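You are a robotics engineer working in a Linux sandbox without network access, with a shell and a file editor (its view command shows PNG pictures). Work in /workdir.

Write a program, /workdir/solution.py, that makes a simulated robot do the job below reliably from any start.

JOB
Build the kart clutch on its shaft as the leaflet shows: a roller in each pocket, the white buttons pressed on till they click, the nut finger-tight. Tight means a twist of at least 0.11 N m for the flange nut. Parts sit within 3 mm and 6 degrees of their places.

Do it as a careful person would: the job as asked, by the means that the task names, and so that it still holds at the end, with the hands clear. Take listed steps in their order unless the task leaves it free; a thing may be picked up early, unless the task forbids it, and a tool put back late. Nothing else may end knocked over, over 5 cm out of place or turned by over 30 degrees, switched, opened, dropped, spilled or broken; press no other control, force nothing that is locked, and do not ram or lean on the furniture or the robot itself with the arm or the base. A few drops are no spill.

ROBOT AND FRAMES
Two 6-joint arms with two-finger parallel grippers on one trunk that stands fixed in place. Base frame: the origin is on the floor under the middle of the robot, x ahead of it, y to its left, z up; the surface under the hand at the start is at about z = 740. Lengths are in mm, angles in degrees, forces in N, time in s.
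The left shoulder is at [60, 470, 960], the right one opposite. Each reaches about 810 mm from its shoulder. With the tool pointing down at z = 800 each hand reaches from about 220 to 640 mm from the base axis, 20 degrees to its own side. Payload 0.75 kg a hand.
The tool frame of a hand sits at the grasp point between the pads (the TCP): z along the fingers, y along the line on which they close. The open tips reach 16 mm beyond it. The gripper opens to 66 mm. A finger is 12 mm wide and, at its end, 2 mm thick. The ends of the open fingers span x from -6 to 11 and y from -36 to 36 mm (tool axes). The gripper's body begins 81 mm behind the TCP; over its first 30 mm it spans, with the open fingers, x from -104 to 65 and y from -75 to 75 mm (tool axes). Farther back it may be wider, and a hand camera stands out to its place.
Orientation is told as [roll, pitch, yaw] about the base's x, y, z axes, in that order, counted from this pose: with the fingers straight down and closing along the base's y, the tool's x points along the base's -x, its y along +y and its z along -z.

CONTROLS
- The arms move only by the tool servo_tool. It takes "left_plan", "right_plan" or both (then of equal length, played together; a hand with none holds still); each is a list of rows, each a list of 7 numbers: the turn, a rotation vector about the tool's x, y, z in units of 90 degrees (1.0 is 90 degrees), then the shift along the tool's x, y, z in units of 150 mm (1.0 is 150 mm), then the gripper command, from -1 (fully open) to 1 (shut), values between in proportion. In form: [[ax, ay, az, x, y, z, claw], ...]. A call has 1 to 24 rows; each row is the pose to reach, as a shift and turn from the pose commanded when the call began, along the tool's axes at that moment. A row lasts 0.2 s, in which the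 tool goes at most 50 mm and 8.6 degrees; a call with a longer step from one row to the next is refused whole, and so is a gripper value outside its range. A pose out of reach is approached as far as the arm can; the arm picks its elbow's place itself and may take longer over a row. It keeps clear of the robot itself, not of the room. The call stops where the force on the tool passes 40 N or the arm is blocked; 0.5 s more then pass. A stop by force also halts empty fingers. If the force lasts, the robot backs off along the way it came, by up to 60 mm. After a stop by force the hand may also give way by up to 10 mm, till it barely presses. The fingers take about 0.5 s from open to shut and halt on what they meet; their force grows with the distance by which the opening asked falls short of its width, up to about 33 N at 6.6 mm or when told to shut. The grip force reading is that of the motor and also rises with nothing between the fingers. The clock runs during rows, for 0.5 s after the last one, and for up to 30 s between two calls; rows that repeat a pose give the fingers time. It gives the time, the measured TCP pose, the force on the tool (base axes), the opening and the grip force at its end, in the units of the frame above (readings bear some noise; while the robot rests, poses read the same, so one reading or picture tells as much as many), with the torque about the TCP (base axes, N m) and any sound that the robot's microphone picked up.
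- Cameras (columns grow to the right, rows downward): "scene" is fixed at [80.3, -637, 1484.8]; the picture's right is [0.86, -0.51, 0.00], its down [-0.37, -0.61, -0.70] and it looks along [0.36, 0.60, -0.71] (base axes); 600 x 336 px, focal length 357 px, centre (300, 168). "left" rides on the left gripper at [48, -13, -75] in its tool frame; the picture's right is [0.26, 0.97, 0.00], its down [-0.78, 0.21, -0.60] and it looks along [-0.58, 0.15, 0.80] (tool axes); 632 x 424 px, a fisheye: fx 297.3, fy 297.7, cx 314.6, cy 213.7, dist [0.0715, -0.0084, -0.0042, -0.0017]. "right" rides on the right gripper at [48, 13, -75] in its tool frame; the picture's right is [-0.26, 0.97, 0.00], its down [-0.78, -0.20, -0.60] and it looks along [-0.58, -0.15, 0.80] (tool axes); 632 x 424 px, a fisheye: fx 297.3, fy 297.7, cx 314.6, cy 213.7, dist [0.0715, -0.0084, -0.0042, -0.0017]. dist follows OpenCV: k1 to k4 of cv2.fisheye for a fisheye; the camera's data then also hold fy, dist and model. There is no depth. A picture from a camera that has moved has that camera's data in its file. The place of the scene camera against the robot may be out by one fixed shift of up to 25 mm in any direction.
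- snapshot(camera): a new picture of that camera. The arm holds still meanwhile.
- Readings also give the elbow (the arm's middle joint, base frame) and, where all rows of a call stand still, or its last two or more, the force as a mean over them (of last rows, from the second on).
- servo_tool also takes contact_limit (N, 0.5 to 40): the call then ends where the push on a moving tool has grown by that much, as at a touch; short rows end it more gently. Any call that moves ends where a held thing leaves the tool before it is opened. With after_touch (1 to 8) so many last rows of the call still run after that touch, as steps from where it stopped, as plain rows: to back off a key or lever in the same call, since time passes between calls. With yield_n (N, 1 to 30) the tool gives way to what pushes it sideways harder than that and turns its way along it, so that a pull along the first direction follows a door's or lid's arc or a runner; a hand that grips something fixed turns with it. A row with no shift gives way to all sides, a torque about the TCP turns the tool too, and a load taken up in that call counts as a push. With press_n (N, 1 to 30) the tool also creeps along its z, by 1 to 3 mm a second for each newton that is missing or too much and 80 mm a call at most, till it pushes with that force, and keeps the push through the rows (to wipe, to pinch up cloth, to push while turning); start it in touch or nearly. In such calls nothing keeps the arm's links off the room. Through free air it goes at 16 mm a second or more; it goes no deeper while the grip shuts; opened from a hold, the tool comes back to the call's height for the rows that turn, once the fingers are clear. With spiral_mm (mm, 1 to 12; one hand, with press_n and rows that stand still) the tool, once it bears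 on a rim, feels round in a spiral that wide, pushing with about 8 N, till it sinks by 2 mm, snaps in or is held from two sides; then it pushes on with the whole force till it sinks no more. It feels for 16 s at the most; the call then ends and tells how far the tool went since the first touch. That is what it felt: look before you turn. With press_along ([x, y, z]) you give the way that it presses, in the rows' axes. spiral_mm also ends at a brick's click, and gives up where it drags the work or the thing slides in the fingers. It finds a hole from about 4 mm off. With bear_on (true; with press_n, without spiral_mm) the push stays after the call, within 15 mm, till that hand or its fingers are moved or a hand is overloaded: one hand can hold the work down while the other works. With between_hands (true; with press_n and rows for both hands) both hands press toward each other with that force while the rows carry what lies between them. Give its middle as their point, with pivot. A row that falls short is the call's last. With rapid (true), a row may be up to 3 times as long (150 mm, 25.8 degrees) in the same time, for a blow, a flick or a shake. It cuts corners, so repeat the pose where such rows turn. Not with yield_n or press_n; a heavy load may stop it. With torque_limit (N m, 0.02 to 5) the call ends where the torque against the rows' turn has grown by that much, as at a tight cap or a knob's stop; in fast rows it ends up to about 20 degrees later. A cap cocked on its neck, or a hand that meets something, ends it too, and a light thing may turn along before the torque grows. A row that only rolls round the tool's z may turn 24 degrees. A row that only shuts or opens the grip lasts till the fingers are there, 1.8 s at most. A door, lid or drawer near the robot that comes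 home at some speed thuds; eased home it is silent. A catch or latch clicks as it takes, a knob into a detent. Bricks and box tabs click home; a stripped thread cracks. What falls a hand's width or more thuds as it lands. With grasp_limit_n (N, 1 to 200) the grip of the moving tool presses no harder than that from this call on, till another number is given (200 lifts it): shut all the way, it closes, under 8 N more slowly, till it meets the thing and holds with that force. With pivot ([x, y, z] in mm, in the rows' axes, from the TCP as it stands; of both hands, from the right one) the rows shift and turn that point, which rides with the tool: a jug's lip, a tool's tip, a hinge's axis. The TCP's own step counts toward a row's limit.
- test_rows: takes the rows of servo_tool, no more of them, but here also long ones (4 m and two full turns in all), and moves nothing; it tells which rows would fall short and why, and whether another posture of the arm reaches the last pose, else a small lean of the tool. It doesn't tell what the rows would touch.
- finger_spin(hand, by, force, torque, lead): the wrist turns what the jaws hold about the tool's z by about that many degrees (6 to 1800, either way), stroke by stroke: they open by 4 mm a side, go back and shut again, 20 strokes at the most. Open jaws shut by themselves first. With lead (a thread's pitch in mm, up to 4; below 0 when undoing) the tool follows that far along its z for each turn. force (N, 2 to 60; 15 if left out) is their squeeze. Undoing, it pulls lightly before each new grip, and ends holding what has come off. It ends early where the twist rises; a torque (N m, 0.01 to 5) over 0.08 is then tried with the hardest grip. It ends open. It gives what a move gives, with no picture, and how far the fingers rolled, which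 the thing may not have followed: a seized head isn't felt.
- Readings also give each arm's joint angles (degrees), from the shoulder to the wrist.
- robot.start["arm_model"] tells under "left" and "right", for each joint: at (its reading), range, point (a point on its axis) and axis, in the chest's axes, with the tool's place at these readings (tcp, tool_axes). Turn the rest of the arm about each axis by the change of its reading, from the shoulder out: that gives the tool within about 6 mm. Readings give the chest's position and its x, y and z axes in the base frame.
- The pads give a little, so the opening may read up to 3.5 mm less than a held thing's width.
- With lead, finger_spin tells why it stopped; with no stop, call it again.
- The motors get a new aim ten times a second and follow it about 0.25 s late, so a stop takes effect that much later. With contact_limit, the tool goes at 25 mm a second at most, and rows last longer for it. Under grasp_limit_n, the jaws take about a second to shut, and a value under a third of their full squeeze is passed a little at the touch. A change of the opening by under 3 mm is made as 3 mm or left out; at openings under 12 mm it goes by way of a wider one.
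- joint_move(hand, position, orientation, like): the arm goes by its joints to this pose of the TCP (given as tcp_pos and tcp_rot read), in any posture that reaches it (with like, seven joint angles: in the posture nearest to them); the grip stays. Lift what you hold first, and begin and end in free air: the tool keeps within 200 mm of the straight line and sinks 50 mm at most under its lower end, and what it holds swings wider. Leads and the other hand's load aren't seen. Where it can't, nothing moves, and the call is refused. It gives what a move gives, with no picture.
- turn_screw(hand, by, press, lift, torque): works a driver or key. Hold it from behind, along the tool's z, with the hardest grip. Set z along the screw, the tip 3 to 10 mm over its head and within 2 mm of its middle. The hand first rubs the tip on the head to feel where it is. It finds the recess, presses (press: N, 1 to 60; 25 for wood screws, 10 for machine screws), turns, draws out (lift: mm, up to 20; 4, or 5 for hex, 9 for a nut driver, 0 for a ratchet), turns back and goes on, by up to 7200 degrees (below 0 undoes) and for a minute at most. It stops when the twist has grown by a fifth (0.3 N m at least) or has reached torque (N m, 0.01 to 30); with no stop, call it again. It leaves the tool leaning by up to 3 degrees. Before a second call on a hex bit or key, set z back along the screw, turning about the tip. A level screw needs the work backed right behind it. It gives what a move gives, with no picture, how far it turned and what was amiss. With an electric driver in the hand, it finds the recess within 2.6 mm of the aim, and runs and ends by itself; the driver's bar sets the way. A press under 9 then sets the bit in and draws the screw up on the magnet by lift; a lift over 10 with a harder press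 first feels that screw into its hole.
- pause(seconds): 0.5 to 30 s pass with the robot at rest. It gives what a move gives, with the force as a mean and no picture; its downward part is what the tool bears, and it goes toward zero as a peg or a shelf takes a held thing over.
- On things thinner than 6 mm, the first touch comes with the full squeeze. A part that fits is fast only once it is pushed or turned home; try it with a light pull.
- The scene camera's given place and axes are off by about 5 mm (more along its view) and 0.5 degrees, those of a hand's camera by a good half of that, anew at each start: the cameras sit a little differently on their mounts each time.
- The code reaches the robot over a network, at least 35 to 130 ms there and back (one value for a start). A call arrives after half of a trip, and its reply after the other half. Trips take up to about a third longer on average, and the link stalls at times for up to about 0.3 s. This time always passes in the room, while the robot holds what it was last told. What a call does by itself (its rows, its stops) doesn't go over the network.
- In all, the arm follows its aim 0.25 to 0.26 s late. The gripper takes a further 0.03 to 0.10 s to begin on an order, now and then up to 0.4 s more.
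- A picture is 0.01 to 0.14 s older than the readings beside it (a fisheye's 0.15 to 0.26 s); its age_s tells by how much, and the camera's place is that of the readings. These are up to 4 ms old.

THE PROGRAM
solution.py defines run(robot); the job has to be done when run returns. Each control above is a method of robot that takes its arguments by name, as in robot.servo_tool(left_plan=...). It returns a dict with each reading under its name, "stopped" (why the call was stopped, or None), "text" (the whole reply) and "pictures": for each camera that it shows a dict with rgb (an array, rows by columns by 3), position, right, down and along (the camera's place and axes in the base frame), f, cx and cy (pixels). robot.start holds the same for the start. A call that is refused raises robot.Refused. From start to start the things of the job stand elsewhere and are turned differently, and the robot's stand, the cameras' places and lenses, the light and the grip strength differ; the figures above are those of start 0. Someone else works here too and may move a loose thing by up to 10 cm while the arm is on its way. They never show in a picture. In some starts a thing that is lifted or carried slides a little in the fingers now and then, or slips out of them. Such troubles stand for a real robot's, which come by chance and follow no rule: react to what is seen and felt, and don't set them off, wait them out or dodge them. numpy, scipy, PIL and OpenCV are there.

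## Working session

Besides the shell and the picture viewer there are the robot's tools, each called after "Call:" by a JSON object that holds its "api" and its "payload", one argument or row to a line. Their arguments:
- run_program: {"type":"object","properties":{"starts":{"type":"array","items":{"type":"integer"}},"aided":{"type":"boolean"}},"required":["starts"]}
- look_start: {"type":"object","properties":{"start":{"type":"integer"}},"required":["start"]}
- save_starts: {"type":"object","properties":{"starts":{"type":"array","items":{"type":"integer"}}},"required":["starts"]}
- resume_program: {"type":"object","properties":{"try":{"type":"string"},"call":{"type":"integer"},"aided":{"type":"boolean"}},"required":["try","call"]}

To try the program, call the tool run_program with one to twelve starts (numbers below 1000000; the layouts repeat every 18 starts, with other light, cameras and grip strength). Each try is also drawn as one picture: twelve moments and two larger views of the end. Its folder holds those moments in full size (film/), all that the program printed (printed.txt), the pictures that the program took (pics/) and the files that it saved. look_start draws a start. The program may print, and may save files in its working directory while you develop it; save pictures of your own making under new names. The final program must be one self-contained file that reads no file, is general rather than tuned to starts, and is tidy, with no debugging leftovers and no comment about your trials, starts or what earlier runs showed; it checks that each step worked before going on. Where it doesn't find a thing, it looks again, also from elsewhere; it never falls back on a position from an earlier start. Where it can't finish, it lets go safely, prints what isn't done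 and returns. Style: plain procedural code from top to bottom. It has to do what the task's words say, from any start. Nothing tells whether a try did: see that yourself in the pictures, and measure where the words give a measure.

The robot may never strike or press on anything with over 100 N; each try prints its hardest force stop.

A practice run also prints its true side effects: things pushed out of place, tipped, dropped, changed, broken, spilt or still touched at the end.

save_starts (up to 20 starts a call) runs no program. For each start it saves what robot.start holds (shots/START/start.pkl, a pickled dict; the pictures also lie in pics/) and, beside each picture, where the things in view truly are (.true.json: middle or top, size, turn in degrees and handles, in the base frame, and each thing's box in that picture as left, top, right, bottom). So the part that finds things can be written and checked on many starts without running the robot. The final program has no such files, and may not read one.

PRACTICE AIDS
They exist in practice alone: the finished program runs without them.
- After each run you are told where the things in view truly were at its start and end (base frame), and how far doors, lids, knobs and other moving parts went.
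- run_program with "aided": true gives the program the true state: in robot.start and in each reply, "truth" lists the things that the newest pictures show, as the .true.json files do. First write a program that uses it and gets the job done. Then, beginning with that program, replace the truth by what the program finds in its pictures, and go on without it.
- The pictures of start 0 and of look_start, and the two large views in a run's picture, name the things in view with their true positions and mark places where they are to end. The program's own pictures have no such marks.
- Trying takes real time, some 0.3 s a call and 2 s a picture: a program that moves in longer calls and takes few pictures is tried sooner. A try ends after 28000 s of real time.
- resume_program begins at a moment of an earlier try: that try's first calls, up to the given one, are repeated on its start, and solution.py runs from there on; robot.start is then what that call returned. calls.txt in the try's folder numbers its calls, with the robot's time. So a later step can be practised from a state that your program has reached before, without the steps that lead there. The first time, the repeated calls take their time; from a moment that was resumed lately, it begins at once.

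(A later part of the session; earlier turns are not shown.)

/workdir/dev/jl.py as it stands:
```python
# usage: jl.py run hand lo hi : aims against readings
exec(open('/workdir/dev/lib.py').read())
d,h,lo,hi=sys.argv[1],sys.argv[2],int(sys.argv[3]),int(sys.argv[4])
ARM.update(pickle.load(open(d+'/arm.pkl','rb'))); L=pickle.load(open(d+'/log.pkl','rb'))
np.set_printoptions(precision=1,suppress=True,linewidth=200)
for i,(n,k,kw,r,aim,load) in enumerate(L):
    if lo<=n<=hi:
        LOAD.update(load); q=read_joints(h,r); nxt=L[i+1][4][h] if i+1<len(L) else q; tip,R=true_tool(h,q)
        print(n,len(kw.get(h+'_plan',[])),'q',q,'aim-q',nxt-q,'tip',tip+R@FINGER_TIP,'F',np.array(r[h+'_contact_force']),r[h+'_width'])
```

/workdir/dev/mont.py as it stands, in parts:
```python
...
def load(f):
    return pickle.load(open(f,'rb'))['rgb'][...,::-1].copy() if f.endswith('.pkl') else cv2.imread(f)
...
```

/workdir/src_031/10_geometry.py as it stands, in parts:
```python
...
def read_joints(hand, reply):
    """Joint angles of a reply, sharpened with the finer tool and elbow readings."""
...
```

Call:
{"api": "run_program", "payload": {
  "starts": [36,58,41,45,61,137,57,84,24,56,28,67],
  "aided": true
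}}

```text
start 36: the program ran to its end; ended at 1872 s after 768 calls; force stops 0; side effects: none; picture: runs/031_start36/film.png
truly, at the start (base frame, mm): shaft spacer middle [565.0, 206.0, 745.0], turned 155.0 degrees; fixed sheave middle [253.0, -58.0, 769.0], turned -47.0 degrees; idler bushing middle [452.0, 67.0, 747.0], turned -117.0 degrees; sliding sheave middle [469.0, 318.0, 756.0], turned -55.0 degrees; roller weight middle [433.0, -200.0, 757.0], turned -7.0 degrees; roller weight middle [427.0, -241.0, 757.0], turned -7.0 degrees; roller weight middle [422.0, -283.0, 757.0], turned -7.0 degrees; roller weight middle [482.0, -206.0, 757.0], turned -7.0 degrees; roller weight middle [477.0, -248.0, 757.0], turned -7.0 degrees; roller weight middle [472.0, -289.0, 757.0], turned -7.0 degrees; ramp plate middle [237.0, -206.0, 748.0], turned 169.0 degrees; thick washer middle [446.0, -411.0, 742.0], turned 103.0 degrees; slide button middle [593.0, -258.0, 746.0], turned 70.0 degrees; slide button middle [585.0, -22.0, 746.0], turned 57.0 degrees; slide button middle [316.0, -399.0, 746.0], turned -26.0 degrees; flange nut middle [590.0, -80.0, 747.0], turned -24.0 degrees
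truly, at the end (base frame, mm): fixed sheave middle [445.0, -60.0, 809.0], turned -49.0 degrees; sliding sheave middle [445.0, -60.0, 822.0], turned 6.0 degrees; roller weight middle [481.0, -57.0, 827.0], turned -174.0 degrees; roller weight middle [467.0, -89.0, 827.0], turned 126.0 degrees; roller weight middle [459.0, -27.0, 827.0], turned -114.0 degrees; roller weight middle [431.0, -90.0, 827.0], turned -114.0 degrees; roller weight middle [409.0, -64.0, 827.0], turned 6.0 degrees; ramp plate middle [445.0, -60.0, 846.0], turned 7.0 degrees; thick washer middle [446.0, -60.0, 856.0], turned 106.0 degrees; slide button middle [450.0, -102.0, 839.0], turned 158.0 degrees; slide button middle [479.0, -35.0, 839.0], turned -87.0 degrees; slide button middle [407.0, -43.0, 839.0], turned -162.0 degrees; flange nut middle [445.0, -60.0, 866.0], turned 4.0 degrees; roller rest middle [447.0, -246.0, 746.0], turned -97.0 degrees
calibration: 3102 marks, misfit 0.29 mm
setback: the button is not where it was
the clutch is built

start 58: the program ran to its end; ended at 1760 s after 713 calls; force stops 0; side effects: none; picture: runs/031_start58/film.png
truly, at the start (base frame, mm): shaft spacer middle [439.0, 174.0, 745.0], turned 156.0 degrees; fixed sheave middle [253.0, -49.0, 769.0], turned 3.0 degrees; idler bushing middle [460.0, 104.0, 747.0], turned 147.0 degrees; sliding sheave middle [487.0, 340.0, 756.0], turned -64.0 degrees; roller weight middle [444.0, -197.0, 757.0], turned -27.0 degrees; roller weight middle [425.0, -234.0, 757.0], turned -27.0 degrees; roller weight middle [405.0, -272.0, 757.0], turned -27.0 degrees; roller weight middle [488.0, -220.0, 757.0], turned -27.0 degrees; roller weight middle [469.0, -257.0, 757.0], turned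 -27.0 degrees; roller weight middle [450.0, -295.0, 757.0], turned -27.0 degrees; ramp plate middle [453.0, -532.0, 748.0], turned -35.0 degrees; thick washer middle [255.0, -284.0, 742.0], turned -98.0 degrees; slide button middle [296.0, -156.0, 746.0], turned -17.0 degrees; slide button middle [383.0, -429.0, 746.0], turned 174.0 degrees; slide button middle [581.0, -296.0, 746.0], turned -174.0 degrees; flange nut middle [605.0, -65.0, 747.0], turned 165.0 degrees
truly, at the end (base frame, mm): fixed sheave middle [445.0, -60.0, 809.0], turned -7.0 degrees; sliding sheave middle [444.0, -59.0, 822.0], turned -42.0 degrees; roller weight middle [451.0, -24.0, 827.0], turned -102.0 degrees; roller weight middle [478.0, -48.0, 827.0], turned 17.0 degrees; roller weight middle [468.0, -82.0, 827.0], turned -42.0 degrees; roller weight middle [437.0, -93.0, 827.0], turned 77.0 degrees; roller weight middle [413.0, -70.0, 827.0], turned -162.0 degrees; ramp plate middle [445.0, -60.0, 846.0], turned 77.0 degrees; thick washer middle [445.0, -59.0, 856.0], turned 160.0 degrees; slide button middle [431.0, -19.0, 839.0], turned -153.0 degrees; slide button middle [416.0, -90.0, 839.0], turned 162.0 degrees; slide button middle [485.0, -68.0, 839.0], turned -111.0 degrees; flange nut middle [445.0, -60.0, 866.0], turned 64.0 degrees; roller rest middle [446.0, -246.0, 746.0], turned -118.0 degrees
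calibration: 4027 marks, misfit 0.28 mm
the clutch is built

start 41: the program ran to its end; ended at 1729 s after 715 calls; force stops 0; side effects: none; picture: runs/031_start41/film.png
truly, at the start (base frame, mm): shaft spacer middle [449.0, -14.0, 745.0], turned -79.0 degrees; fixed sheave middle [312.0, 64.0, 769.0], turned 73.0 degrees; idler bushing middle [557.0, -46.0, 747.0], turned 119.0 degrees; sliding sheave middle [462.0, 234.0, 756.0], turned -86.0 degrees; roller weight middle [469.0, -338.0, 757.0], turned 24.0 degrees; roller weight middle [486.0, -376.0, 757.0], turned 24.0 degrees; roller weight middle [503.0, -414.0, 757.0], turned 24.0 degrees; roller weight middle [515.0, -317.0, 757.0], turned 24.0 degrees; roller weight middle [532.0, -356.0, 757.0], turned 24.0 degrees; roller weight middle [549.0, -394.0, 757.0], turned 24.0 degrees; ramp plate middle [426.0, -579.0, 748.0], turned 147.0 degrees; thick washer middle [308.0, -238.0, 742.0], turned -34.0 degrees; slide button middle [394.0, -342.0, 746.0], turned -58.0 degrees; slide button middle [544.0, -569.0, 746.0], turned -101.0 degrees; slide button middle [612.0, -294.0, 746.0], turned 42.0 degrees; flange nut middle [574.0, -168.0, 747.0], turned -154.0 degrees
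truly, at the end (base frame, mm): fixed sheave middle [445.0, -160.0, 809.0], turned 74.0 degrees; sliding sheave middle [445.0, -160.0, 822.0], turned -117.0 degrees; roller weight middle [429.0, -192.0, 827.0], turned 63.0 degrees; ramp plate middle [445.0, -160.0, 846.0], turned 123.0 degrees; thick washer middle [446.0, -160.0, 856.0], turned -16.0 degrees; slide button middle [407.0, -141.0, 839.0], turned 178.0 degrees; slide button middle [480.0, -137.0, 839.0], turned -78.0 degrees; slide button middle [447.0, -202.0, 839.0], turned -110.0 degrees; flange nut middle [445.0, -160.0, 866.0], turned 103.0 degrees; roller rest middle [506.0, -367.0, 746.0], turned -66.0 degrees
calibration: 2687 marks, misfit 0.28 mm
the clutch is built

start 45: the program ran to its end; ended at 1901 s after 752 calls; force stops 0; side effects: none; picture: runs/031_start45/film.png
truly, at the start (base frame, mm): shaft spacer middle [358.0, -119.0, 745.0], turned 158.0 degrees; fixed sheave middle [559.0, 152.0, 769.0], turned -106.0 degrees; idler bushing middle [623.0, -194.0, 747.0], turned 179.0 degrees; sliding sheave middle [362.0, 349.0, 756.0], turned 77.0 degrees; roller weight middle [470.0, -246.0, 757.0], turned -12.0 degrees; roller weight middle [461.0, -287.0, 757.0], turned -12.0 degrees; roller weight middle [452.0, -328.0, 757.0], turned -12.0 degrees; roller weight middle [519.0, -256.0, 757.0], turned -12.0 degrees; roller weight middle [510.0, -297.0, 757.0], turned -12.0 degrees; roller weight middle [501.0, -338.0, 757.0], turned -12.0 degrees; ramp plate middle [639.0, -382.0, 748.0], turned 129.0 degrees; thick washer middle [464.0, 54.0, 742.0], turned -8.0 degrees; slide button middle [614.0, -113.0, 746.0], turned -62.0 degrees; slide button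 middle [601.0, -64.0, 746.0], turned -29.0 degrees; slide button middle [325.0, -445.0, 746.0], turned 161.0 degrees; flange nut middle [463.0, -522.0, 747.0], turned -27.0 degrees
truly, at the end (base frame, mm): fixed sheave middle [495.0, -109.0, 809.0], turned -176.0 degrees; sliding sheave middle [496.0, -109.0, 822.0], turned 122.0 degrees; roller weight middle [511.0, -80.0, 827.0], turned 62.0 degrees; roller weight middle [480.0, -140.0, 827.0], turned -118.0 degrees; roller weight middle [460.0, -110.0, 827.0], turned 3.0 degrees; roller weight middle [532.0, -108.0, 827.0], turned 2.0 degrees; roller weight middle [515.0, -139.0, 827.0], turned 122.0 degrees; ramp plate middle [495.0, -110.0, 846.0], turned 122.0 degrees; thick washer middle [494.0, -110.0, 856.0], turned 70.0 degrees; slide button middle [531.0, -86.0, 839.0], turned 120.0 degrees; slide button middle [458.0, -89.0, 839.0], turned 168.0 degrees; slide button middle [497.0, -151.0, 839.0], turned -87.0 degrees; flange nut middle [495.0, -110.0, 866.0], turned 63.0 degrees; roller rest middle [482.0, -292.0, 746.0], turned -103.0 degrees
calibration: 2933 marks, misfit 0.28 mm
the clutch is built

start 61: the program ran to its end; ended at 2009 s after 801 calls; force stops 0; side effects: none; picture: runs/031_start61/film.png
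truly, at the start (base frame, mm): shaft spacer middle [378.0, 76.0, 745.0], turned -172.0 degrees; fixed sheave middle [369.0, 206.0, 769.0], turned 88.0 degrees; idler bushing middle [581.0, -18.0, 747.0], turned 144.0 degrees; sliding sheave middle [573.0, 359.0, 756.0], turned 68.0 degrees; roller weight middle [484.0, -205.0, 757.0], turned -11.0 degrees; roller weight middle [476.0, -246.0, 757.0], turned -11.0 degrees; roller weight middle [468.0, -287.0, 757.0], turned -11.0 degrees; roller weight middle [533.0, -214.0, 757.0], turned -11.0 degrees; roller weight middle [525.0, -255.0, 757.0], turned -11.0 degrees; roller weight middle [517.0, -297.0, 757.0], turned -11.0 degrees; ramp plate middle [475.0, -425.0, 748.0], turned -13.0 degrees; thick washer middle [250.0, -370.0, 742.0], turned 39.0 degrees; slide button middle [369.0, -111.0, 746.0], turned 160.0 degrees; slide button middle [187.0, -178.0, 746.0], turned 101.0 degrees; slide button middle [395.0, -311.0, 746.0], turned -97.0 degrees; flange nut middle [303.0, -15.0, 747.0], turned -103.0 degrees
truly, at the end (base frame, mm): fixed sheave middle [445.0, -60.0, 809.0], turned 152.0 degrees; sliding sheave middle [446.0, -59.0, 822.0], turned 97.0 degrees; roller weight middle [417.0, -81.0, 827.0], turned 37.0 degrees; roller weight middle [442.0, -26.0, 827.0], turned 97.0 degrees; roller weight middle [476.0, -73.0, 827.0], turned -23.0 degrees; roller weight middle [450.0, -95.0, 827.0], turned 97.0 degrees; roller weight middle [473.0, -39.0, 827.0], turned 37.0 degrees; ramp plate middle [445.0, -60.0, 846.0], turned -23.0 degrees; thick washer middle [444.0, -59.0, 856.0], turned -59.0 degrees; slide button middle [430.0, -98.0, 839.0], turned 171.0 degrees; slide button middle [421.0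, -25.0, 839.0], turned -163.0 degrees; slide button middle [488.0, -54.0, 839.0], turned -173.0 degrees; flange nut middle [445.0, -60.0, 866.0], turned -68.0 degrees; roller rest middle [498.0, -251.0, 746.0], turned -101.0 degrees
calibration: 3419 marks, misfit 0.31 mm
setback: the idler is not where it was
setback: the fingers met something over the button
setback: the fingers met something over the button
the clutch is built

start 137: the program ran to its end; ended at 1998 s after 801 calls; force stops 0; side effects: none; picture: runs/031_start137/film.png
truly, at the start (base frame, mm): shaft spacer middle [355.0, -49.0, 745.0], turned 38.0 degrees; fixed sheave middle [521.0, 141.0, 769.0], turned -2.0 degrees; idler bushing middle [629.0, 226.0, 747.0], turned 103.0 degrees; sliding sheave middle [603.0, 336.0, 756.0], turned -26.0 degrees; roller weight middle [602.0, -214.0, 757.0], turned -30.0 degrees; roller weight middle [581.0, -250.0, 757.0], turned -30.0 degrees; roller weight middle [560.0, -286.0, 757.0], turned -30.0 degrees; roller weight middle [645.0, -239.0, 757.0], turned -30.0 degrees; roller weight middle [624.0, -275.0, 757.0], turned -30.0 degrees; roller weight middle [603.0, -312.0, 757.0], turned -30.0 degrees; ramp plate middle [613.0, -464.0, 748.0], turned 17.0 degrees; thick washer middle [483.0, -334.0, 742.0], turned -84.0 degrees; slide button middle [330.0, -235.0, 746.0], turned -130.0 degrees; slide button middle [363.0, -126.0, 746.0], turned -142.0 degrees; slide button middle [621.0, -40.0, 746.0], turned 63.0 degrees; flange nut middle [423.0, 34.0, 747.0], turned 68.0 degrees
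truly, at the end (base frame, mm): fixed sheave middle [545.0, -61.0, 809.0], turned -64.0 degrees; sliding sheave middle [545.0, -61.0, 822.0], turned 157.0 degrees; roller weight middle [549.0, -96.0, 827.0], turned 97.0 degrees; roller weight middle [519.0, -80.0, 827.0], turned 37.0 degrees; roller weight middle [511.0, -48.0, 827.0], turned -23.0 degrees; roller weight middle [574.0, -40.0, 827.0], turned -143.0 degrees; roller weight middle [575.0, -73.0, 827.0], turned 157.0 degrees; ramp plate middle [545.0, -60.0, 846.0], turned 157.0 degrees; thick washer middle [546.0, -60.0, 856.0], turned 42.0 degrees; slide button middle [570.0, -95.0, 839.0], turned -117.0 degrees; slide button middle [561.0, -22.0, 839.0], turned 98.0 degrees; slide button middle [503.0, -66.0, 839.0], turned -170.0 degrees; flange nut middle [545.0, -60.0, 866.0], turned 84.0 degrees
calibration: 3267 marks, misfit 0.25 mm
setback: the grip on the sliding sheave missed
setback: the sliding sheave is not where it was
the clutch is built

start 57: the program ran to its end; ended at 1866 s after 756 calls; force stops 0; side effects: none; picture: runs/031_start57/film.png
truly, at the start (base frame, mm): shaft spacer middle [365.0, 81.0, 745.0], turned 37.0 degrees; fixed sheave middle [506.0, 87.0, 769.0], turned 11.0 degrees; idler bushing middle [278.0, 166.0, 747.0], turned 137.0 degrees; sliding sheave middle [644.0, 225.0, 756.0], turned 97.0 degrees; roller weight middle [372.0, -226.0, 757.0], turned -4.0 degrees; roller weight middle [369.0, -268.0, 757.0], turned -4.0 degrees; roller weight middle [365.0, -310.0, 757.0], turned -4.0 degrees; roller weight middle [422.0, -230.0, 757.0], turned -4.0 degrees; roller weight middle [418.0, -272.0, 757.0], turned -4.0 degrees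; roller weight middle [415.0, -314.0, 757.0], turned -4.0 degrees; ramp plate middle [498.0, -446.0, 748.0], turned -84.0 degrees; thick washer middle [339.0, -143.0, 742.0], turned 9.0 degrees; slide button middle [626.0, -76.0, 746.0], turned -150.0 degrees; slide button middle [362.0, -374.0, 746.0], turned 146.0 degrees; slide button middle [406.0, -477.0, 746.0], turned 28.0 degrees; flange nut middle [475.0, -9.0, 747.0], turned 72.0 degrees
truly, at the end (base frame, mm): fixed sheave middle [495.0, -110.0, 809.0], turned 163.0 degrees; idler bushing middle [496.0, -110.0, 799.0], turned 122.0 degrees; sliding sheave middle [495.0, -109.0, 822.0], turned 103.0 degrees; roller weight middle [470.0, -131.0, 827.0], turned -137.0 degrees; roller weight middle [503.0, -143.0, 827.0], turned 103.0 degrees; roller weight middle [461.0, -98.0, 827.0], turned -17.0 degrees; ramp plate middle [495.0, -110.0, 846.0], turned -137.0 degrees; thick washer middle [495.0, -110.0, 856.0], turned 37.0 degrees; slide button middle [536.0, -99.0, 839.0], turned -86.0 degrees; slide button middle [467.0, -78.0, 839.0], turned -179.0 degrees; slide button middle [483.0, -149.0, 839.0], turned 167.0 degrees; flange nut middle [495.0, -110.0, 866.0], turned 30.0 degrees; roller rest middle [393.0, -270.0, 746.0], turned -94.0 degrees
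calibration: 2949 marks, misfit 0.33 mm
setback: the fixed sheave is not where it was
the clutch is built

start 84: the program ran to its end; ended at 1948 s after 776 calls; force stops 0; side effects: none; picture: runs/031_start84/film.png
truly, at the start (base frame, mm): shaft spacer middle [276.0, -2.0, 745.0], turned -177.0 degrees; fixed sheave middle [573.0, 338.0, 769.0], turned -117.0 degrees; idler bushing middle [522.0, 205.0, 747.0], turned 26.0 degrees; sliding sheave middle [380.0, 209.0, 756.0], turned -52.0 degrees; roller weight middle [473.0, -68.0, 757.0], turned -29.0 degrees; roller weight middle [453.0, -105.0, 757.0], turned -29.0 degrees; roller weight middle [433.0, -141.0, 757.0], turned -29.0 degrees; roller weight middle [517.0, -92.0, 757.0], turned -29.0 degrees; roller weight middle [497.0, -129.0, 757.0], turned -29.0 degrees; roller weight middle [477.0, -165.0, 757.0], turned -29.0 degrees; ramp plate middle [649.0, -257.0, 748.0], turned 121.0 degrees; thick washer middle [498.0, -238.0, 742.0], turned -13.0 degrees; slide button middle [353.0, 85.0, 746.0], turned -98.0 degrees; slide button middle [603.0, 7.0, 746.0], turned 55.0 degrees; slide button middle [302.0, -75.0, 746.0], turned 81.0 degrees; flange nut middle [585.0, 165.0, 747.0], turned 128.0 degrees
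truly, at the end (base frame, mm): fixed sheave middle [496.0, 90.0, 809.0], turned -55.0 degrees; sliding sheave middle [496.0, 90.0, 822.0], turned 11.0 degrees; roller weight middle [520.0, 64.0, 827.0], turned 131.0 degrees; roller weight middle [484.0, 55.0, 827.0], turned 71.0 degrees; ramp plate middle [496.0, 90.0, 846.0], turned 132.0 degrees; thick washer middle [495.0, 90.0, 856.0], turned -14.0 degrees; slide button middle [504.0, 49.0, 839.0], turned -80.0 degrees; slide button middle [456.0, 103.0, 839.0], turned -110.0 degrees; slide button middle [528.0, 117.0, 839.0], turned -140.0 degrees; flange nut middle [495.0, 90.0, 866.0], turned 121.0 degrees
calibration: 3569 marks, misfit 0.30 mm
the clutch is built

start 24: the program ran to its end; ended at 1915 s after 751 calls; force stops 0; side effects: none; picture: runs/031_start24/film.png
truly, at the start (base frame, mm): shaft spacer middle [314.0, 99.0, 745.0], turned -13.0 degrees; fixed sheave middle [414.0, 236.0, 769.0], turned 19.0 degrees; idler bushing middle [520.0, 153.0, 747.0], turned 169.0 degrees; sliding sheave middle [533.0, 405.0, 756.0], turned -153.0 degrees; roller weight middle [325.0, -126.0, 757.0], turned 31.0 degrees; roller weight middle [347.0, -161.0, 757.0], turned 31.0 degrees; roller weight middle [369.0, -197.0, 757.0], turned 31.0 degrees; roller weight middle [368.0, -100.0, 757.0], turned 31.0 degrees; roller weight middle [390.0, -135.0, 757.0], turned 31.0 degrees; roller weight middle [412.0, -171.0, 757.0], turned 31.0 degrees; ramp plate middle [423.0, -388.0, 748.0], turned -80.0 degrees; thick washer middle [500.0, -128.0, 742.0], turned 134.0 degrees; slide button middle [389.0, -271.0, 746.0], turned -23.0 degrees; slide button middle [307.0, 3.0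, 746.0], turned -129.0 degrees; slide button middle [451.0, -285.0, 746.0], turned -114.0 degrees; flange nut middle [478.0, -71.0, 747.0], turned -157.0 degrees
truly, at the end (base frame, mm): fixed sheave middle [445.0, 40.0, 809.0], turned 60.0 degrees; sliding sheave middle [445.0, 39.0, 822.0], turned -7.0 degrees; roller weight middle [424.0, 11.0, 827.0], turned 54.0 degrees; roller weight middle [458.0, 10.0, 827.0], turned 113.0 degrees; ramp plate middle [445.0, 40.0, 846.0], turned -128.0 degrees; thick washer middle [446.0, 40.0, 856.0], turned -147.0 degrees; slide button middle [411.0, 64.0, 839.0], turned 169.0 degrees; slide button middle [440.0, -2.0, 839.0], turned -169.0 degrees; slide button middle [483.0, 56.0, 839.0], turned -160.0 degrees; flange nut middle [445.0, 40.0, 866.0], turned 175.0 degrees
calibration: 2942 marks, misfit 0.42 mm
setback: the sliding sheave slipped out of the fingers
the clutch is built

start 56: the program ran to its end; ended at 1871 s after 775 calls; force stops 0; side effects: none; picture: runs/031_start56/film.png
truly, at the start (base frame, mm): shaft spacer middle [556.0, -149.0, 745.0], turned 25.0 degrees; fixed sheave middle [426.0, 90.0, 769.0], turned 82.0 degrees; idler bushing middle [490.0, -14.0, 747.0], turned 47.0 degrees; sliding sheave middle [435.0, 268.0, 756.0], turned 165.0 degrees; roller weight middle [405.0, -250.0, 757.0], turned 7.0 degrees; roller weight middle [410.0, -292.0, 757.0], turned 7.0 degrees; roller weight middle [415.0, -334.0, 757.0], turned 7.0 degrees; roller weight middle [455.0, -244.0, 757.0], turned 7.0 degrees; roller weight middle [460.0, -286.0, 757.0], turned 7.0 degrees; roller weight middle [464.0, -328.0, 757.0], turned 7.0 degrees; ramp plate middle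 [299.0, -425.0, 748.0], turned -169.0 degrees; thick washer middle [587.0, -89.0, 742.0], turned 28.0 degrees; slide button middle [539.0, -229.0, 746.0], turned 59.0 degrees; slide button middle [521.0, -89.0, 746.0], turned -18.0 degrees; slide button middle [360.0, -73.0, 746.0], turned 83.0 degrees; flange nut middle [269.0, -214.0, 747.0], turned -142.0 degrees
truly, at the end (base frame, mm): fixed sheave middle [445.0, -110.0, 809.0], turned 101.0 degrees; sliding sheave middle [446.0, -110.0, 822.0], turned 65.0 degrees; roller weight middle [466.0, -139.0, 827.0], turned 125.0 degrees; roller weight middle [461.0, -77.0, 827.0], turned -115.0 degrees; roller weight middle [427.0, -83.0, 827.0], turned 125.0 degrees; roller weight middle [478.0, -106.0, 827.0], turned 5.0 degrees; roller weight middle [414.0, -113.0, 827.0], turned -175.0 degrees; roller weight middle [432.0, -142.0, 827.0], turned 65.0 degrees; ramp plate middle [445.0, -111.0, 846.0], turned -55.0 degrees; thick washer middle [446.0, -110.0, 856.0], turned -26.0 degrees; slide button middle [484.0, -127.0, 839.0], turned -66.0 degrees; slide button middle [442.0, -68.0, 839.0], turned 96.0 degrees; slide button middle [412.0, -134.0, 839.0], turned 168.0 degrees; flange nut middle [445.0, -110.0, 866.0], turned -175.0 degrees; roller rest middle [433.0, -289.0, 746.0], turned -83.0 degrees
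calibration: 3314 marks, misfit 0.33 mm
setback: the fixed sheave is not where it was
setback: the button does not click
the clutch is built

start 28: the program ran to its end; ended at 1901 s after 760 calls; force stops 1, the hardest at 40 N; side effects: none; picture: runs/031_start28/film.png
truly, at the start (base frame, mm): shaft spacer middle [268.0, -4.0, 745.0], turned 57.0 degrees; fixed sheave middle [492.0, 80.0, 769.0], turned 87.0 degrees; idler bushing middle [356.0, 221.0, 747.0], turned 153.0 degrees; sliding sheave middle [518.0, 286.0, 756.0], turned 107.0 degrees; roller weight middle [407.0, -218.0, 757.0], turned -34.0 degrees; roller weight middle [383.0, -253.0, 757.0], turned -34.0 degrees; roller weight middle [360.0, -287.0, 757.0], turned -34.0 degrees; roller weight middle [448.0, -246.0, 757.0], turned -34.0 degrees; roller weight middle [425.0, -281.0, 757.0], turned -34.0 degrees; roller weight middle [401.0, -315.0, 757.0], turned -34.0 degrees; ramp plate middle [509.0, -486.0, 748.0], turned -76.0 degrees; thick washer middle [606.0, -129.0, 742.0], turned 80.0 degrees; slide button middle [370.0, -88.0, 746.0], turned 164.0 degrees; slide button middle [611.0, -495.0, 746.0], turned 111.0 degrees; slide button middle [567.0, -361.0, 746.0], turned 128.0 degrees; flange nut middle [594.0, -19.0, 747.0], turned 144.0 degrees
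truly, at the end (base frame, mm): fixed sheave middle [495.0, -110.0, 809.0], turned 110.0 degrees; sliding sheave middle [495.0, -109.0, 822.0], turned 144.0 degrees; roller weight middle [521.0, -128.0, 827.0], turned -36.0 degrees; roller weight middle [491.0, -142.0, 827.0], turned -96.0 degrees; roller weight middle [467.0, -90.0, 827.0], turned 144.0 degrees; roller weight middle [461.0, -124.0, 827.0], turned 24.0 degrees; roller weight middle [526.0, -95.0, 827.0], turned 24.0 degrees; roller weight middle [498.0, -77.0, 827.0], turned 84.0 degrees; ramp plate middle [495.0, -109.0, 846.0], turned -95.0 degrees; thick washer middle [496.0, -110.0, 856.0], turned 105.0 degrees; slide button middle [453.0, -105.0, 839.0], turned -178.0 degrees; slide button middle [512.0, -148.0, 839.0], turned -101.0 degrees; slide button middle [519.0, -75.0, 839.0], turned 160.0 degrees; flange nut middle [495.0, -110.0, 866.0], turned 174.0 degrees; roller rest middle [403.0, -266.0, 746.0], turned -124.0 degrees
calibration: 3600 marks, misfit 0.25 mm
setback: the nut is not where it was
the clutch is built

start 67: the program ran to its end; ended at 2205 s after 895 calls; force stops 0; side effects: none; picture: runs/031_start67/film.png
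truly, at the start (base frame, mm): shaft spacer middle [383.0, -50.0, 745.0], turned -70.0 degrees; fixed sheave middle [539.0, 327.0, 769.0], turned 23.0 degrees; idler bushing middle [366.0, 340.0, 747.0], turned -53.0 degrees; sliding sheave middle [412.0, 491.0, 756.0], turned 177.0 degrees; roller weight middle [474.0, -16.0, 757.0], turned -12.0 degrees; roller weight middle [465.0, -57.0, 757.0], turned -12.0 degrees; roller weight middle [456.0, -98.0, 757.0], turned -12.0 degrees; roller weight middle [522.0, -27.0, 757.0], turned -12.0 degrees; roller weight middle [513.0, -68.0, 757.0], turned -12.0 degrees; roller weight middle [504.0, -109.0, 757.0], turned -12.0 degrees; ramp plate middle [316.0, -269.0, 748.0], turned 56.0 degrees; thick washer middle [566.0, -183.0, 742.0], turned 30.0 degrees; slide button middle [413.0, -221.0, 746.0], turned -15.0 degrees; slide button middle [495.0, -172.0, 746.0], turned -52.0 degrees; slide button middle [594.0, 201.0, 746.0], turned -11.0 degrees; flange nut middle [566.0, 89.0, 747.0], turned 130.0 degrees
truly, at the end (base frame, mm): fixed sheave middle [445.0, 140.0, 809.0], turned 27.0 degrees; sliding sheave middle [444.0, 139.0, 822.0], turned 116.0 degrees; roller weight middle [477.0, 137.0, 827.0], turned -4.0 degrees; roller weight middle [463.0, 168.0, 827.0], turned -124.0 degrees; roller weight middle [426.0, 113.0, 827.0], turned 56.0 degrees; roller weight middle [429.0, 168.0, 827.0], turned 116.0 degrees; roller weight middle [408.0, 141.0, 827.0], turned 176.0 degrees; roller weight middle [460.0, 107.0, 827.0], turned 116.0 degrees; ramp plate middle [279.0, 108.0, 748.0], turned 149.0 degrees; thick washer middle [566.0, -183.0, 742.0], turned 30.0 degrees; slide button middle [409.0,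 163.0, 839.0], turned -137.0 degrees; slide button middle [442.0, 97.0, 839.0], turned -105.0 degrees; slide button middle [482.0, 158.0, 839.0], turned 61.0 degrees; flange nut middle [274.0, -1.0, 747.0], turned -1.0 degrees
calibration: 3893 marks, misfit 0.31 mm
setback: the roller slipped out of the fingers
setback: the button does not click
setback: the ramp plate slipped out of the fingers
setback: the left hand is held off its place
setback: the left hand is held off its place
setback: the left hand is held off its place
setback: the fingers met something over the ramp plate
setback: the left hand is held off its place
setback: the left hand is held off its place
not done: ramp plate, washer, nut
```

```bash
cd /workdir && cp -r src src_031 && grep -n "ramp plate slipped" runs/031_start67/dbg.txt; awk '/== ramp/{f=1} f' runs/031_start67/dbg.txt | grep -v -E "pocket|fits" | cut -c1-170 | head -110
```

```text
440:695 SETBACK the ramp plate slipped out of the fingers
684 == ramp plate right 2.97 fit 131/45 70/45
689 sight ramp plate [ 0.8 -0.5  0. ] 0.06 0.00 0.62 0.82
690 bring 0 [ 0.7 -0.7  0.1]
691 down [-0.3  0.3  0.7] [-1.7 -0.5  1.8]
692 gripped 28.70
694 in hand [-0.2  0.2  0. ] 0.62
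695   !! servo_tool stopped in row 5 (right hand): the held thing left the tool; the commanded pose is now the measured one stopped in row 5 (right hand): the held thing 
695 SETBACK the ramp plate slipped out of the fingers
706 sheave [-0.3 -0.5  0. ] 0.73 0.53
717    spot ramp plate [ 315.5 -267.   740. ] 0.00 0.90 0.59
717 == ramp plate right 2.00 shift 146/9 -60/10
721 sight ramp plate [ 0.4 -0.4  0. ] 0.27 0.00 0.64 0.95
722 bring 0 [ 0.4 -0.1  0.1]
724 down [-0.4  0.6  0.8] [-1.9 -1.   1.4]
725 gripped 29.40
727 in hand [-0.3  0.   0. ] 0.60
731 sink 19.84 13.00 [-1.3 -0.  -6.5] [-1.2 -2.9 -0.8]
732 sink 6.47 8.47 [-1.4 -0.4 -0.7] [-3.4 -6.3  2.4]
732 put down [-1.4 -0.4 -0.2]
735 == ramp plate left 0.47 fit -60/10 86/10
741 sight ramp plate [0.2 1.  0. ] 0.26 0.00 0.62 0.99
749 bring 6 [-2.8  5.1 -5.6]
749 SETBACK the left hand is held off its place
756 sheave [-0.3 -0.5  0. ] 0.13 0.52
756 == ramp plate left 0.49 fit -89/10 56/10
759 sight ramp plate [ 0.3 -0.7  0. ] 0.26 0.00 0.62 0.99
767 bring 6 [-2.2  4.1 -6. ]
767 SETBACK the left hand is held off its place
774 sheave [ 0.1 -1.   0. ] -0.56 0.53
774 == ramp plate left 0.50 fit -30/9 -123/10
778 sight ramp plate [-0.8  0.5  0. ] 0.22 0.00 0.61 0.99
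786 bring 6 [-2.3  2.9 -4.1]
786 SETBACK the left hand is held off its place
793 sheave [-1.2 -1.   0. ] 0.47 0.59
793 == ramp plate left 0.50 fit 165/-9 -48/-9
797 sight ramp plate [ 0.1 -1.6  0. ] 0.23 0.00 0.61 0.98
805 bring 6 [-2.2  2.4 -3. ]
808 down [-1.7  3.1 -5.2] [-2.5  4.8  1.1]
808 SETBACK the fingers met something over the ramp plate
815 sheave [ 0.  -1.3  0. ] -0.67 0.51
815 == ramp plate left 0.52 fit 75/-9 -139/-9
819 sight ramp plate [-1.1 -1.4  0. ] 0.60 0.00 0.59 0.95
827 bring 6 [-2.6  4.3 -8.2]
827 SETBACK the left hand is held off its place
834 sheave [-1.1 -1.3  0. ] 0.52 0.61
834 == ramp plate left 0.64 fit -105/19 41/19
839 sight ramp plate [1.7 0.7 0. ] 0.12 0.00 0.60 0.98
847 bring 6 [-1.6  1.5 -2.7]
850 down [-1.8  3.5 -4. ] [-2.4  3.4  1.2]
851 gripped 28.70
853 in hand [2.6 0.1 0. ] 0.26
857 regrip 1 [-0.1  0.3  0. ] [-1.9  0.2 -3.9] 1.02 [24. 49. 49.]
860 regrip 0 [-0. -0.  0.] [-0. -0.  0.] 0.35 [49. 49. 49.]
862 bring 2 [-0.9  0.5 -2. ]
863 sink 36.00 10.00 [ -1.4   2.6 -27.4] [-3.7  4.3 -1.7]
864 sink 27.40 5.50 [ -2.3   3.4 -27.8] [-3.   2.5 -0. ]
865 sink 27.76 5.50 [ -3.2   3.6 -27.7] [-3.2  3.2  0.8]
866 sink 27.75 5.50 [ -2.8   4.  -27.6] [-2.8  3.5  0.5]
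874 bring 6 [-3.7  3.2 -3.6]
874 SETBACK the left hand is held off its place
880 sink 20.14 13.00 [-2.8  3.6 -8.9] [-2.   2.8 -0.6]
881 sink 8.86 10.86 [-3.4  6.3 -3.7] [-1.7  2.4  5.4]
882 sink 3.67 5.67 [-3.9  6.6 -3. ] [-0.7  1.4  4.9]
882 put down [-3.9  6.6 -2.5]
890 sheave [-0.  -1.1  0. ] 0.46 0.53
```

View /workdir/runs/031_start67/film.png

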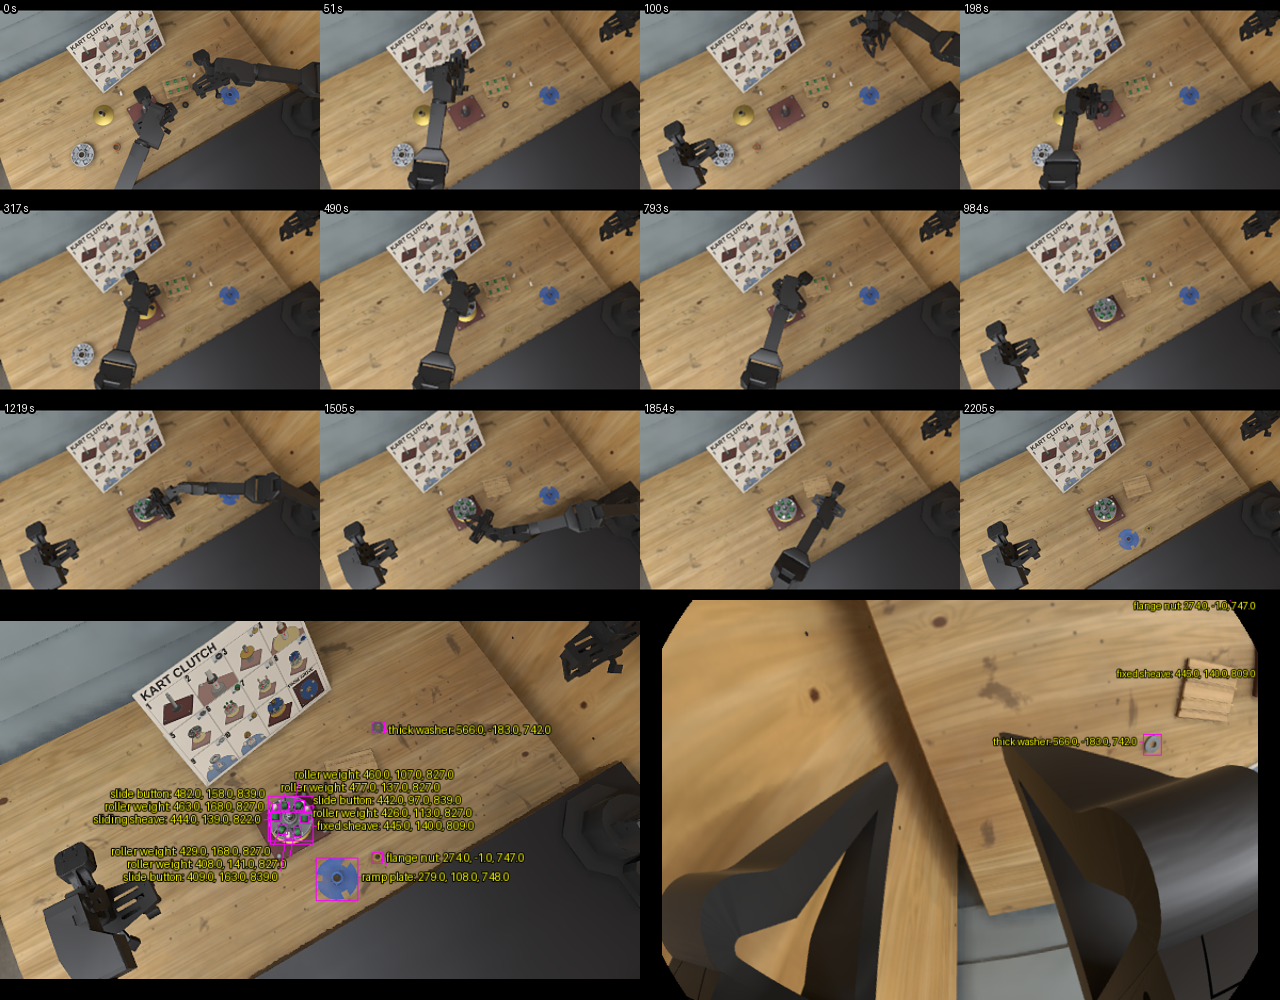

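```bash
cd /workdir && python3 dev/jl.py runs/031_start67 left 738 749 | cut -c1-200; python3 - <<'E'
import pickle,glob,numpy as np
np.set_printoptions(precision=2,suppress=True,linewidth=200)
fs=sorted(glob.glob('runs/031_start67/s*.pkl'),key=lambda f:int(f.split('/s')[-1][:-4]))
for f in fs:
    S=pickle.load(open(f,'rb')); L=S['ARM']['left']['lag']; print(f.split('/')[-1],L[:3].ravel(),'|',L[3:].ravel())
E
```

```text
738 15 q [-39.9  29.6  73.1  -1.4  71.    1.4] aim-q [-0.1 -1.9  0.5  0.4 -0.7  0.4] tip [449.  138.4 910.5] F [-3.3  2.8 -0.3] 50.2
739 14 q [-59.   50.7  58.5  -1.5  60.    2.3] aim-q [ 0.3 -2.6  2.2  0.3 -1.2 -0.1] tip [357.8 -37.5 792.8] F [0.6 0.8 1.3] 50.2
740 2 q [-59.   50.7  57.2  -1.7  60.5   2.3] aim-q [ 0.1 -2.2  1.3  0.3 -0.8  0.4] tip [359.8 -42.5 800. ] F [-4.5  6.2  0.1] 50.2
742 12 q [-59.8  53.4  57.9  -1.2  57.4   1.5] aim-q [-0.1 -2.   1.9  0.  -1.3  0.3] tip [354.4 -45.3 769.8] F [-1.   1.7  0.7] 37.0
743 9 q [-59.5  53.4  59.3  -1.5  55.6   1.9] aim-q [ 0.4 -3.6  2.1  0.2 -1.5  0.5] tip [355.2 -42.6 763. ] F [ 4.7 -6.  -1.8] 37.0
744 9 q [-59.4  52.7  60.3  -1.7  54.3   1.9] aim-q [-0.3 -3.5  1.8  0.4 -1.   0. ] tip [355.6 -44.3 766.3] F [ 4.3 -6.1 -2.3] 37.0
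745 9 q [-59.5  51.8  62.   -1.6  52.4   1.9] aim-q [-0.3 -3.6  1.9  0.3 -1.   0.1] tip [355.6 -44.3 766.6] F [ 4.4 -6.2 -1.8] 37.0
746 9 q [-59.5  50.9  63.5  -1.8  50.8   1.8] aim-q [-0.3 -3.5  2.   0.5 -1.3  0.1] tip [355.1 -45.2 769.7] F [ 4.3 -5.7 -1.4] 37.0
747 9 q [-59.2  50.1  65.4  -2.3  48.6   2.4] aim-q [ 0.2 -3.4  1.8  0.7 -1.2  0.1] tip [355.9 -43.7 768.6] F [ 3.3 -6.4 -2.4] 37.0
748 9 q [-59.5  49.4  67.1  -1.9  46.6   2.1] aim-q [-0.2 -3.3  1.6  0.2 -1.   0.2] tip [354.5 -44.3 768.6] F [ 3.6 -5.7 -1.1] 37.0
749 9 q [-59.4  48.9  68.4  -1.9  45.    2.2] aim-q [ 0.3 -3.4  1.9  0.4 -1.3  0.2] tip [354.8 -43.8 767.6] F [ 4.5 -6.8 -2. ] 37.0
s60.pkl [ 0.09  0.    0.27  0.23 -0.11  0.68 -0.2  -0.09  0.55] | [-0.09 -0.5   0.04  0.09 -0.29  0.02 -0.04  0.    0.44]
s92.pkl [ 0.11  0.    0.19  0.15 -0.11  0.64 -0.11 -0.09  0.36] | [ 0.05 -0.63  0.14 -0.04 -0.26  0.12 -0.05  0.    0.45]
s111.pkl [-0.15  0.    0.15  0.01 -0.11  0.63  0.1  -0.09  0.36] | [-0.09 -0.62  0.18 -0.13 -0.18  0.1  -0.07  0.    0.48]
s138.pkl [-0.13  0.    0.1  -0.03 -0.11  0.62 -0.05 -0.1   0.32] | [-0.07 -0.64  0.08  0.   -0.19  0.06  0.11  0.    0.31]
s177.pkl [-0.31  0.   -0.02 -0.02 -0.11  0.76  0.19 -0.1   0.24] | [ 0.08 -0.67  0.14 -0.05 -0.24  0.26 -0.24  0.    0.21]
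s212.pkl [-0.24  0.    0.04  0.05 -0.12  0.84  0.06 -0.08  0.22] | [-0.02 -0.69  0.15  0.05 -0.22  0.11 -0.07  0.    0.19]
s241.pkl [-0.1   0.    0.17 -0.05 -0.12  0.86  0.09 -0.07  0.57] | [-0.   -0.67  0.23 -0.04 -0.15  0.29 -0.09  0.    0.34]
s263.pkl [ 0.05  0.    0.32  0.07 -0.13  0.66  0.1  -0.07  0.34] | [-0.02 -0.67  0.19  0.04 -0.13  0.23  0.16  0.    0.42]
s302.pkl [ 0.14  0.    0.33 -0.19 -0.13  0.64  0.49 -0.08  0.3 ] | [ 0.18 -0.74  0.13 -0.1  -0.14  0.03  0.02  0.    0.2 ]
s324.pkl [ 0.08  0.    0.3  -0.04 -0.14  0.65  0.41 -0.08  0.33] | [ 0.2  -0.9  -0.01 -0.21 -0.15  0.14  0.15  0.    0.09]
s354.pkl [ 0.22  0.    0.41 -0.09 -0.14  0.51  0.43 -0.08  0.13] | [ 0.11 -0.91  0.09 -0.2  -0.13  0.11  0.5   0.    0.06]
s373.pkl [ 0.29  0.    0.44  0.04 -0.14  0.46  0.17 -0.08  0.03] | [ 0.   -0.91  0.13 -0.09 -0.13  0.16  0.46  0.    0.07]
s379.pkl [ 0.28  0.    0.44 -0.05 -0.14  0.42  0.3  -0.08 -0.02] | [ 0.08 -0.91  0.11 -0.1  -0.13  0.16  0.45  0.    0.07]
s403.pkl [ 0.11  0.    0.32  0.02 -0.14  0.61  0.35 -0.09  0.15] | [ 0.15 -0.91  0.06 -0.24 -0.13  0.01  0.    0.    0.23]
s421.pkl [ 0.36  0.    0.38  0.24 -0.14  0.48  0.07 -0.09  0.03] | [ 0.1  -0.9   0.04  0.05 -0.12  0.1   0.31  0.    0.42]
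s448.pkl [ 0.1   0.    0.31 -0.07 -0.15  0.72  0.68 -0.1   0.17] | [ 0.12 -0.91  0.06 -0.32 -0.12  0.11  0.19  0.    0.26]
s453.pkl [ 0.1   0.    0.3   0.29 -0.16  0.64  0.39 -0.1   0.05] | [ 0.12 -0.91  0.06 -0.03 -0.11 -0.01  0.29  0.    0.22]
s486.pkl [ 0.09  0.    0.31  0.19 -0.16  0.6   0.33 -0.1   0.08] | [ 0.1  -0.91  0.06 -0.15 -0.11 -0.06  0.37  0.    0.25]
s539.pkl [ 0.4   0.    0.38  0.25 -0.16  0.46  0.21 -0.1  -0.1 ] | [-0.01 -0.91  0.15 -0.04 -0.08  0.09  0.49  0.    0.21]
s629.pkl [ 0.26  0.    0.37  0.29 -0.16  0.49 -0.06 -0.1  -0.04] | [ 0.02 -0.91  0.12  0.11 -0.07  0.05  0.43  0.    0.26]
s648.pkl [ 0.24  0.    0.25  0.39 -0.16  0.51  0.04 -0.1   0.13] | [ 0.03 -0.9   0.13  0.16 -0.16  0.08  0.4   0.    0.33]
s684.pkl [ 0.11  0.    0.27  0.3  -0.16  0.73  0.19 -0.11  0.07] | [ 0.29 -0.92  0.15  0.21 -0.09 -0.01  0.02  0.    0.35]
s706.pkl [ 0.26  0.    0.4   0.1  -0.16  0.58  0.46 -0.1  -0.07] | [ 0.2  -0.89  0.13 -0.15 -0.09  0.07  0.2   0.    0.44]
s735.pkl [ 0.4   0.    0.48  0.14 -0.16  0.57  0.23 -0.1  -0.16] | [ 0.1  -0.89  0.18  0.02 -0.08  0.03  0.5   0.    0.31]
s756.pkl [ 0.05  0.    0.27 -0.56 -0.17  0.61  1.   -0.11  0.16] | [ 0.37 -0.89 -0.05 -0.8  -0.15  0.24  0.28  0.    0.1 ]
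s774.pkl [ 0.09  0.    0.29 -0.6  -0.17  0.75  1.   -0.11  0.55] | [ 0.17 -0.9   0.12 -0.8  -0.15  0.28  0.42  0.    0.11]
s793.pkl [ 0.02  0.    0.27 -0.45 -0.17  0.73  1.   -0.11  0.63] | [ 0.38 -0.91  0.11 -0.8  -0.15  0.29  0.33  0.    0.26]
s815.pkl [ 0.04  0.    0.26 -0.6  -0.17  0.81  0.91 -0.11  1.05] | [ 0.31 -0.92  0.03 -0.8  -0.16  0.31  0.03  0.    0.35]
s834.pkl [-0.01  0.    0.29 -0.39 -0.17  0.81  0.69 -0.11  1.13] | [ 0.4  -0.91  0.06 -0.5  -0.2   0.22  0.28  0.    0.3 ]
s895.pkl [ 0.39  0.    0.3  -0.27 -0.17  0.81  0.64 -0.11  0.82] | [ 0.26 -1.03  0.17 -0.5  -0.22  0.19  0.5   0.    0.17]
```

```bash
cd /workdir && grep -E "!!" runs/031_start67/dbg.txt | grep -v "None stops so far\|heard\|twist\|torque" | cut -c1-120; python3 - <<'E'
exec(open('/workdir/dev/lib.py').read())
np.set_printoptions(precision=2,suppress=True,linewidth=200)
for d in ('031_start67','031_start24','031_start28'):
    L=pickle.load(open('runs/%s/log.pkl'%d,'rb'))
    for i,(n,k,kw,r,aim,load) in enumerate(L[:-3]):
        if r['stopped'] and 'torque' not in r['stopped'] and 'twist' not in r['stopped']:
            h='left' if 'right_plan' in kw else 'right'
            print(d,n,'idle',h,r['stopped'][:70]); 
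            for j in (i-1,i,i+3): print('    ',read_joints(h,L[j][3]))
E
```

```text
695   !! servo_tool stopped in row 5 (right hand): the held thing left the tool; the commanded pose is now the measured 
031_start67 252 idle left stopped in row 8 (right hand): the held thing left the tool; the comma
     [ -0.31 -10.87 101.     0.19  89.52  -0.31]
     [ -0.29 -10.89 101.01   0.19  89.43  -0.24]
     [ -0.37 -10.81 101.04   0.1   89.51  -0.33]
031_start67 695 idle left stopped in row 5 (right hand): the held thing left the tool; the comma
     [ -0.33 -10.34 100.3    0.38  90.19  -0.61]
     [ -0.33 -10.34 100.3    0.38  90.19  -0.61]
     [ -0.52  -9.57 100.37   0.56  90.56  -1.45]
031_start24 162 idle right stopped in row 4 (left hand): the held thing left the tool; the comman
     [ -0.54 -10.6   99.52   0.2   90.04  -0.58]
     [ -0.54 -10.6   99.52   0.2   90.04  -0.58]
     [ -0.54 -10.6   99.52   0.2   90.04  -0.58]
031_start28 613 idle left stopped in row 5 (right hand): the force on the tool passed its limit 
     [  0.38 -11.29  99.75   0.09  90.2   -0.11]
     [  0.38 -11.29  99.75   0.09  90.2   -0.11]
     [  0.38 -11.29  99.75   0.09  90.2   -0.11]
```

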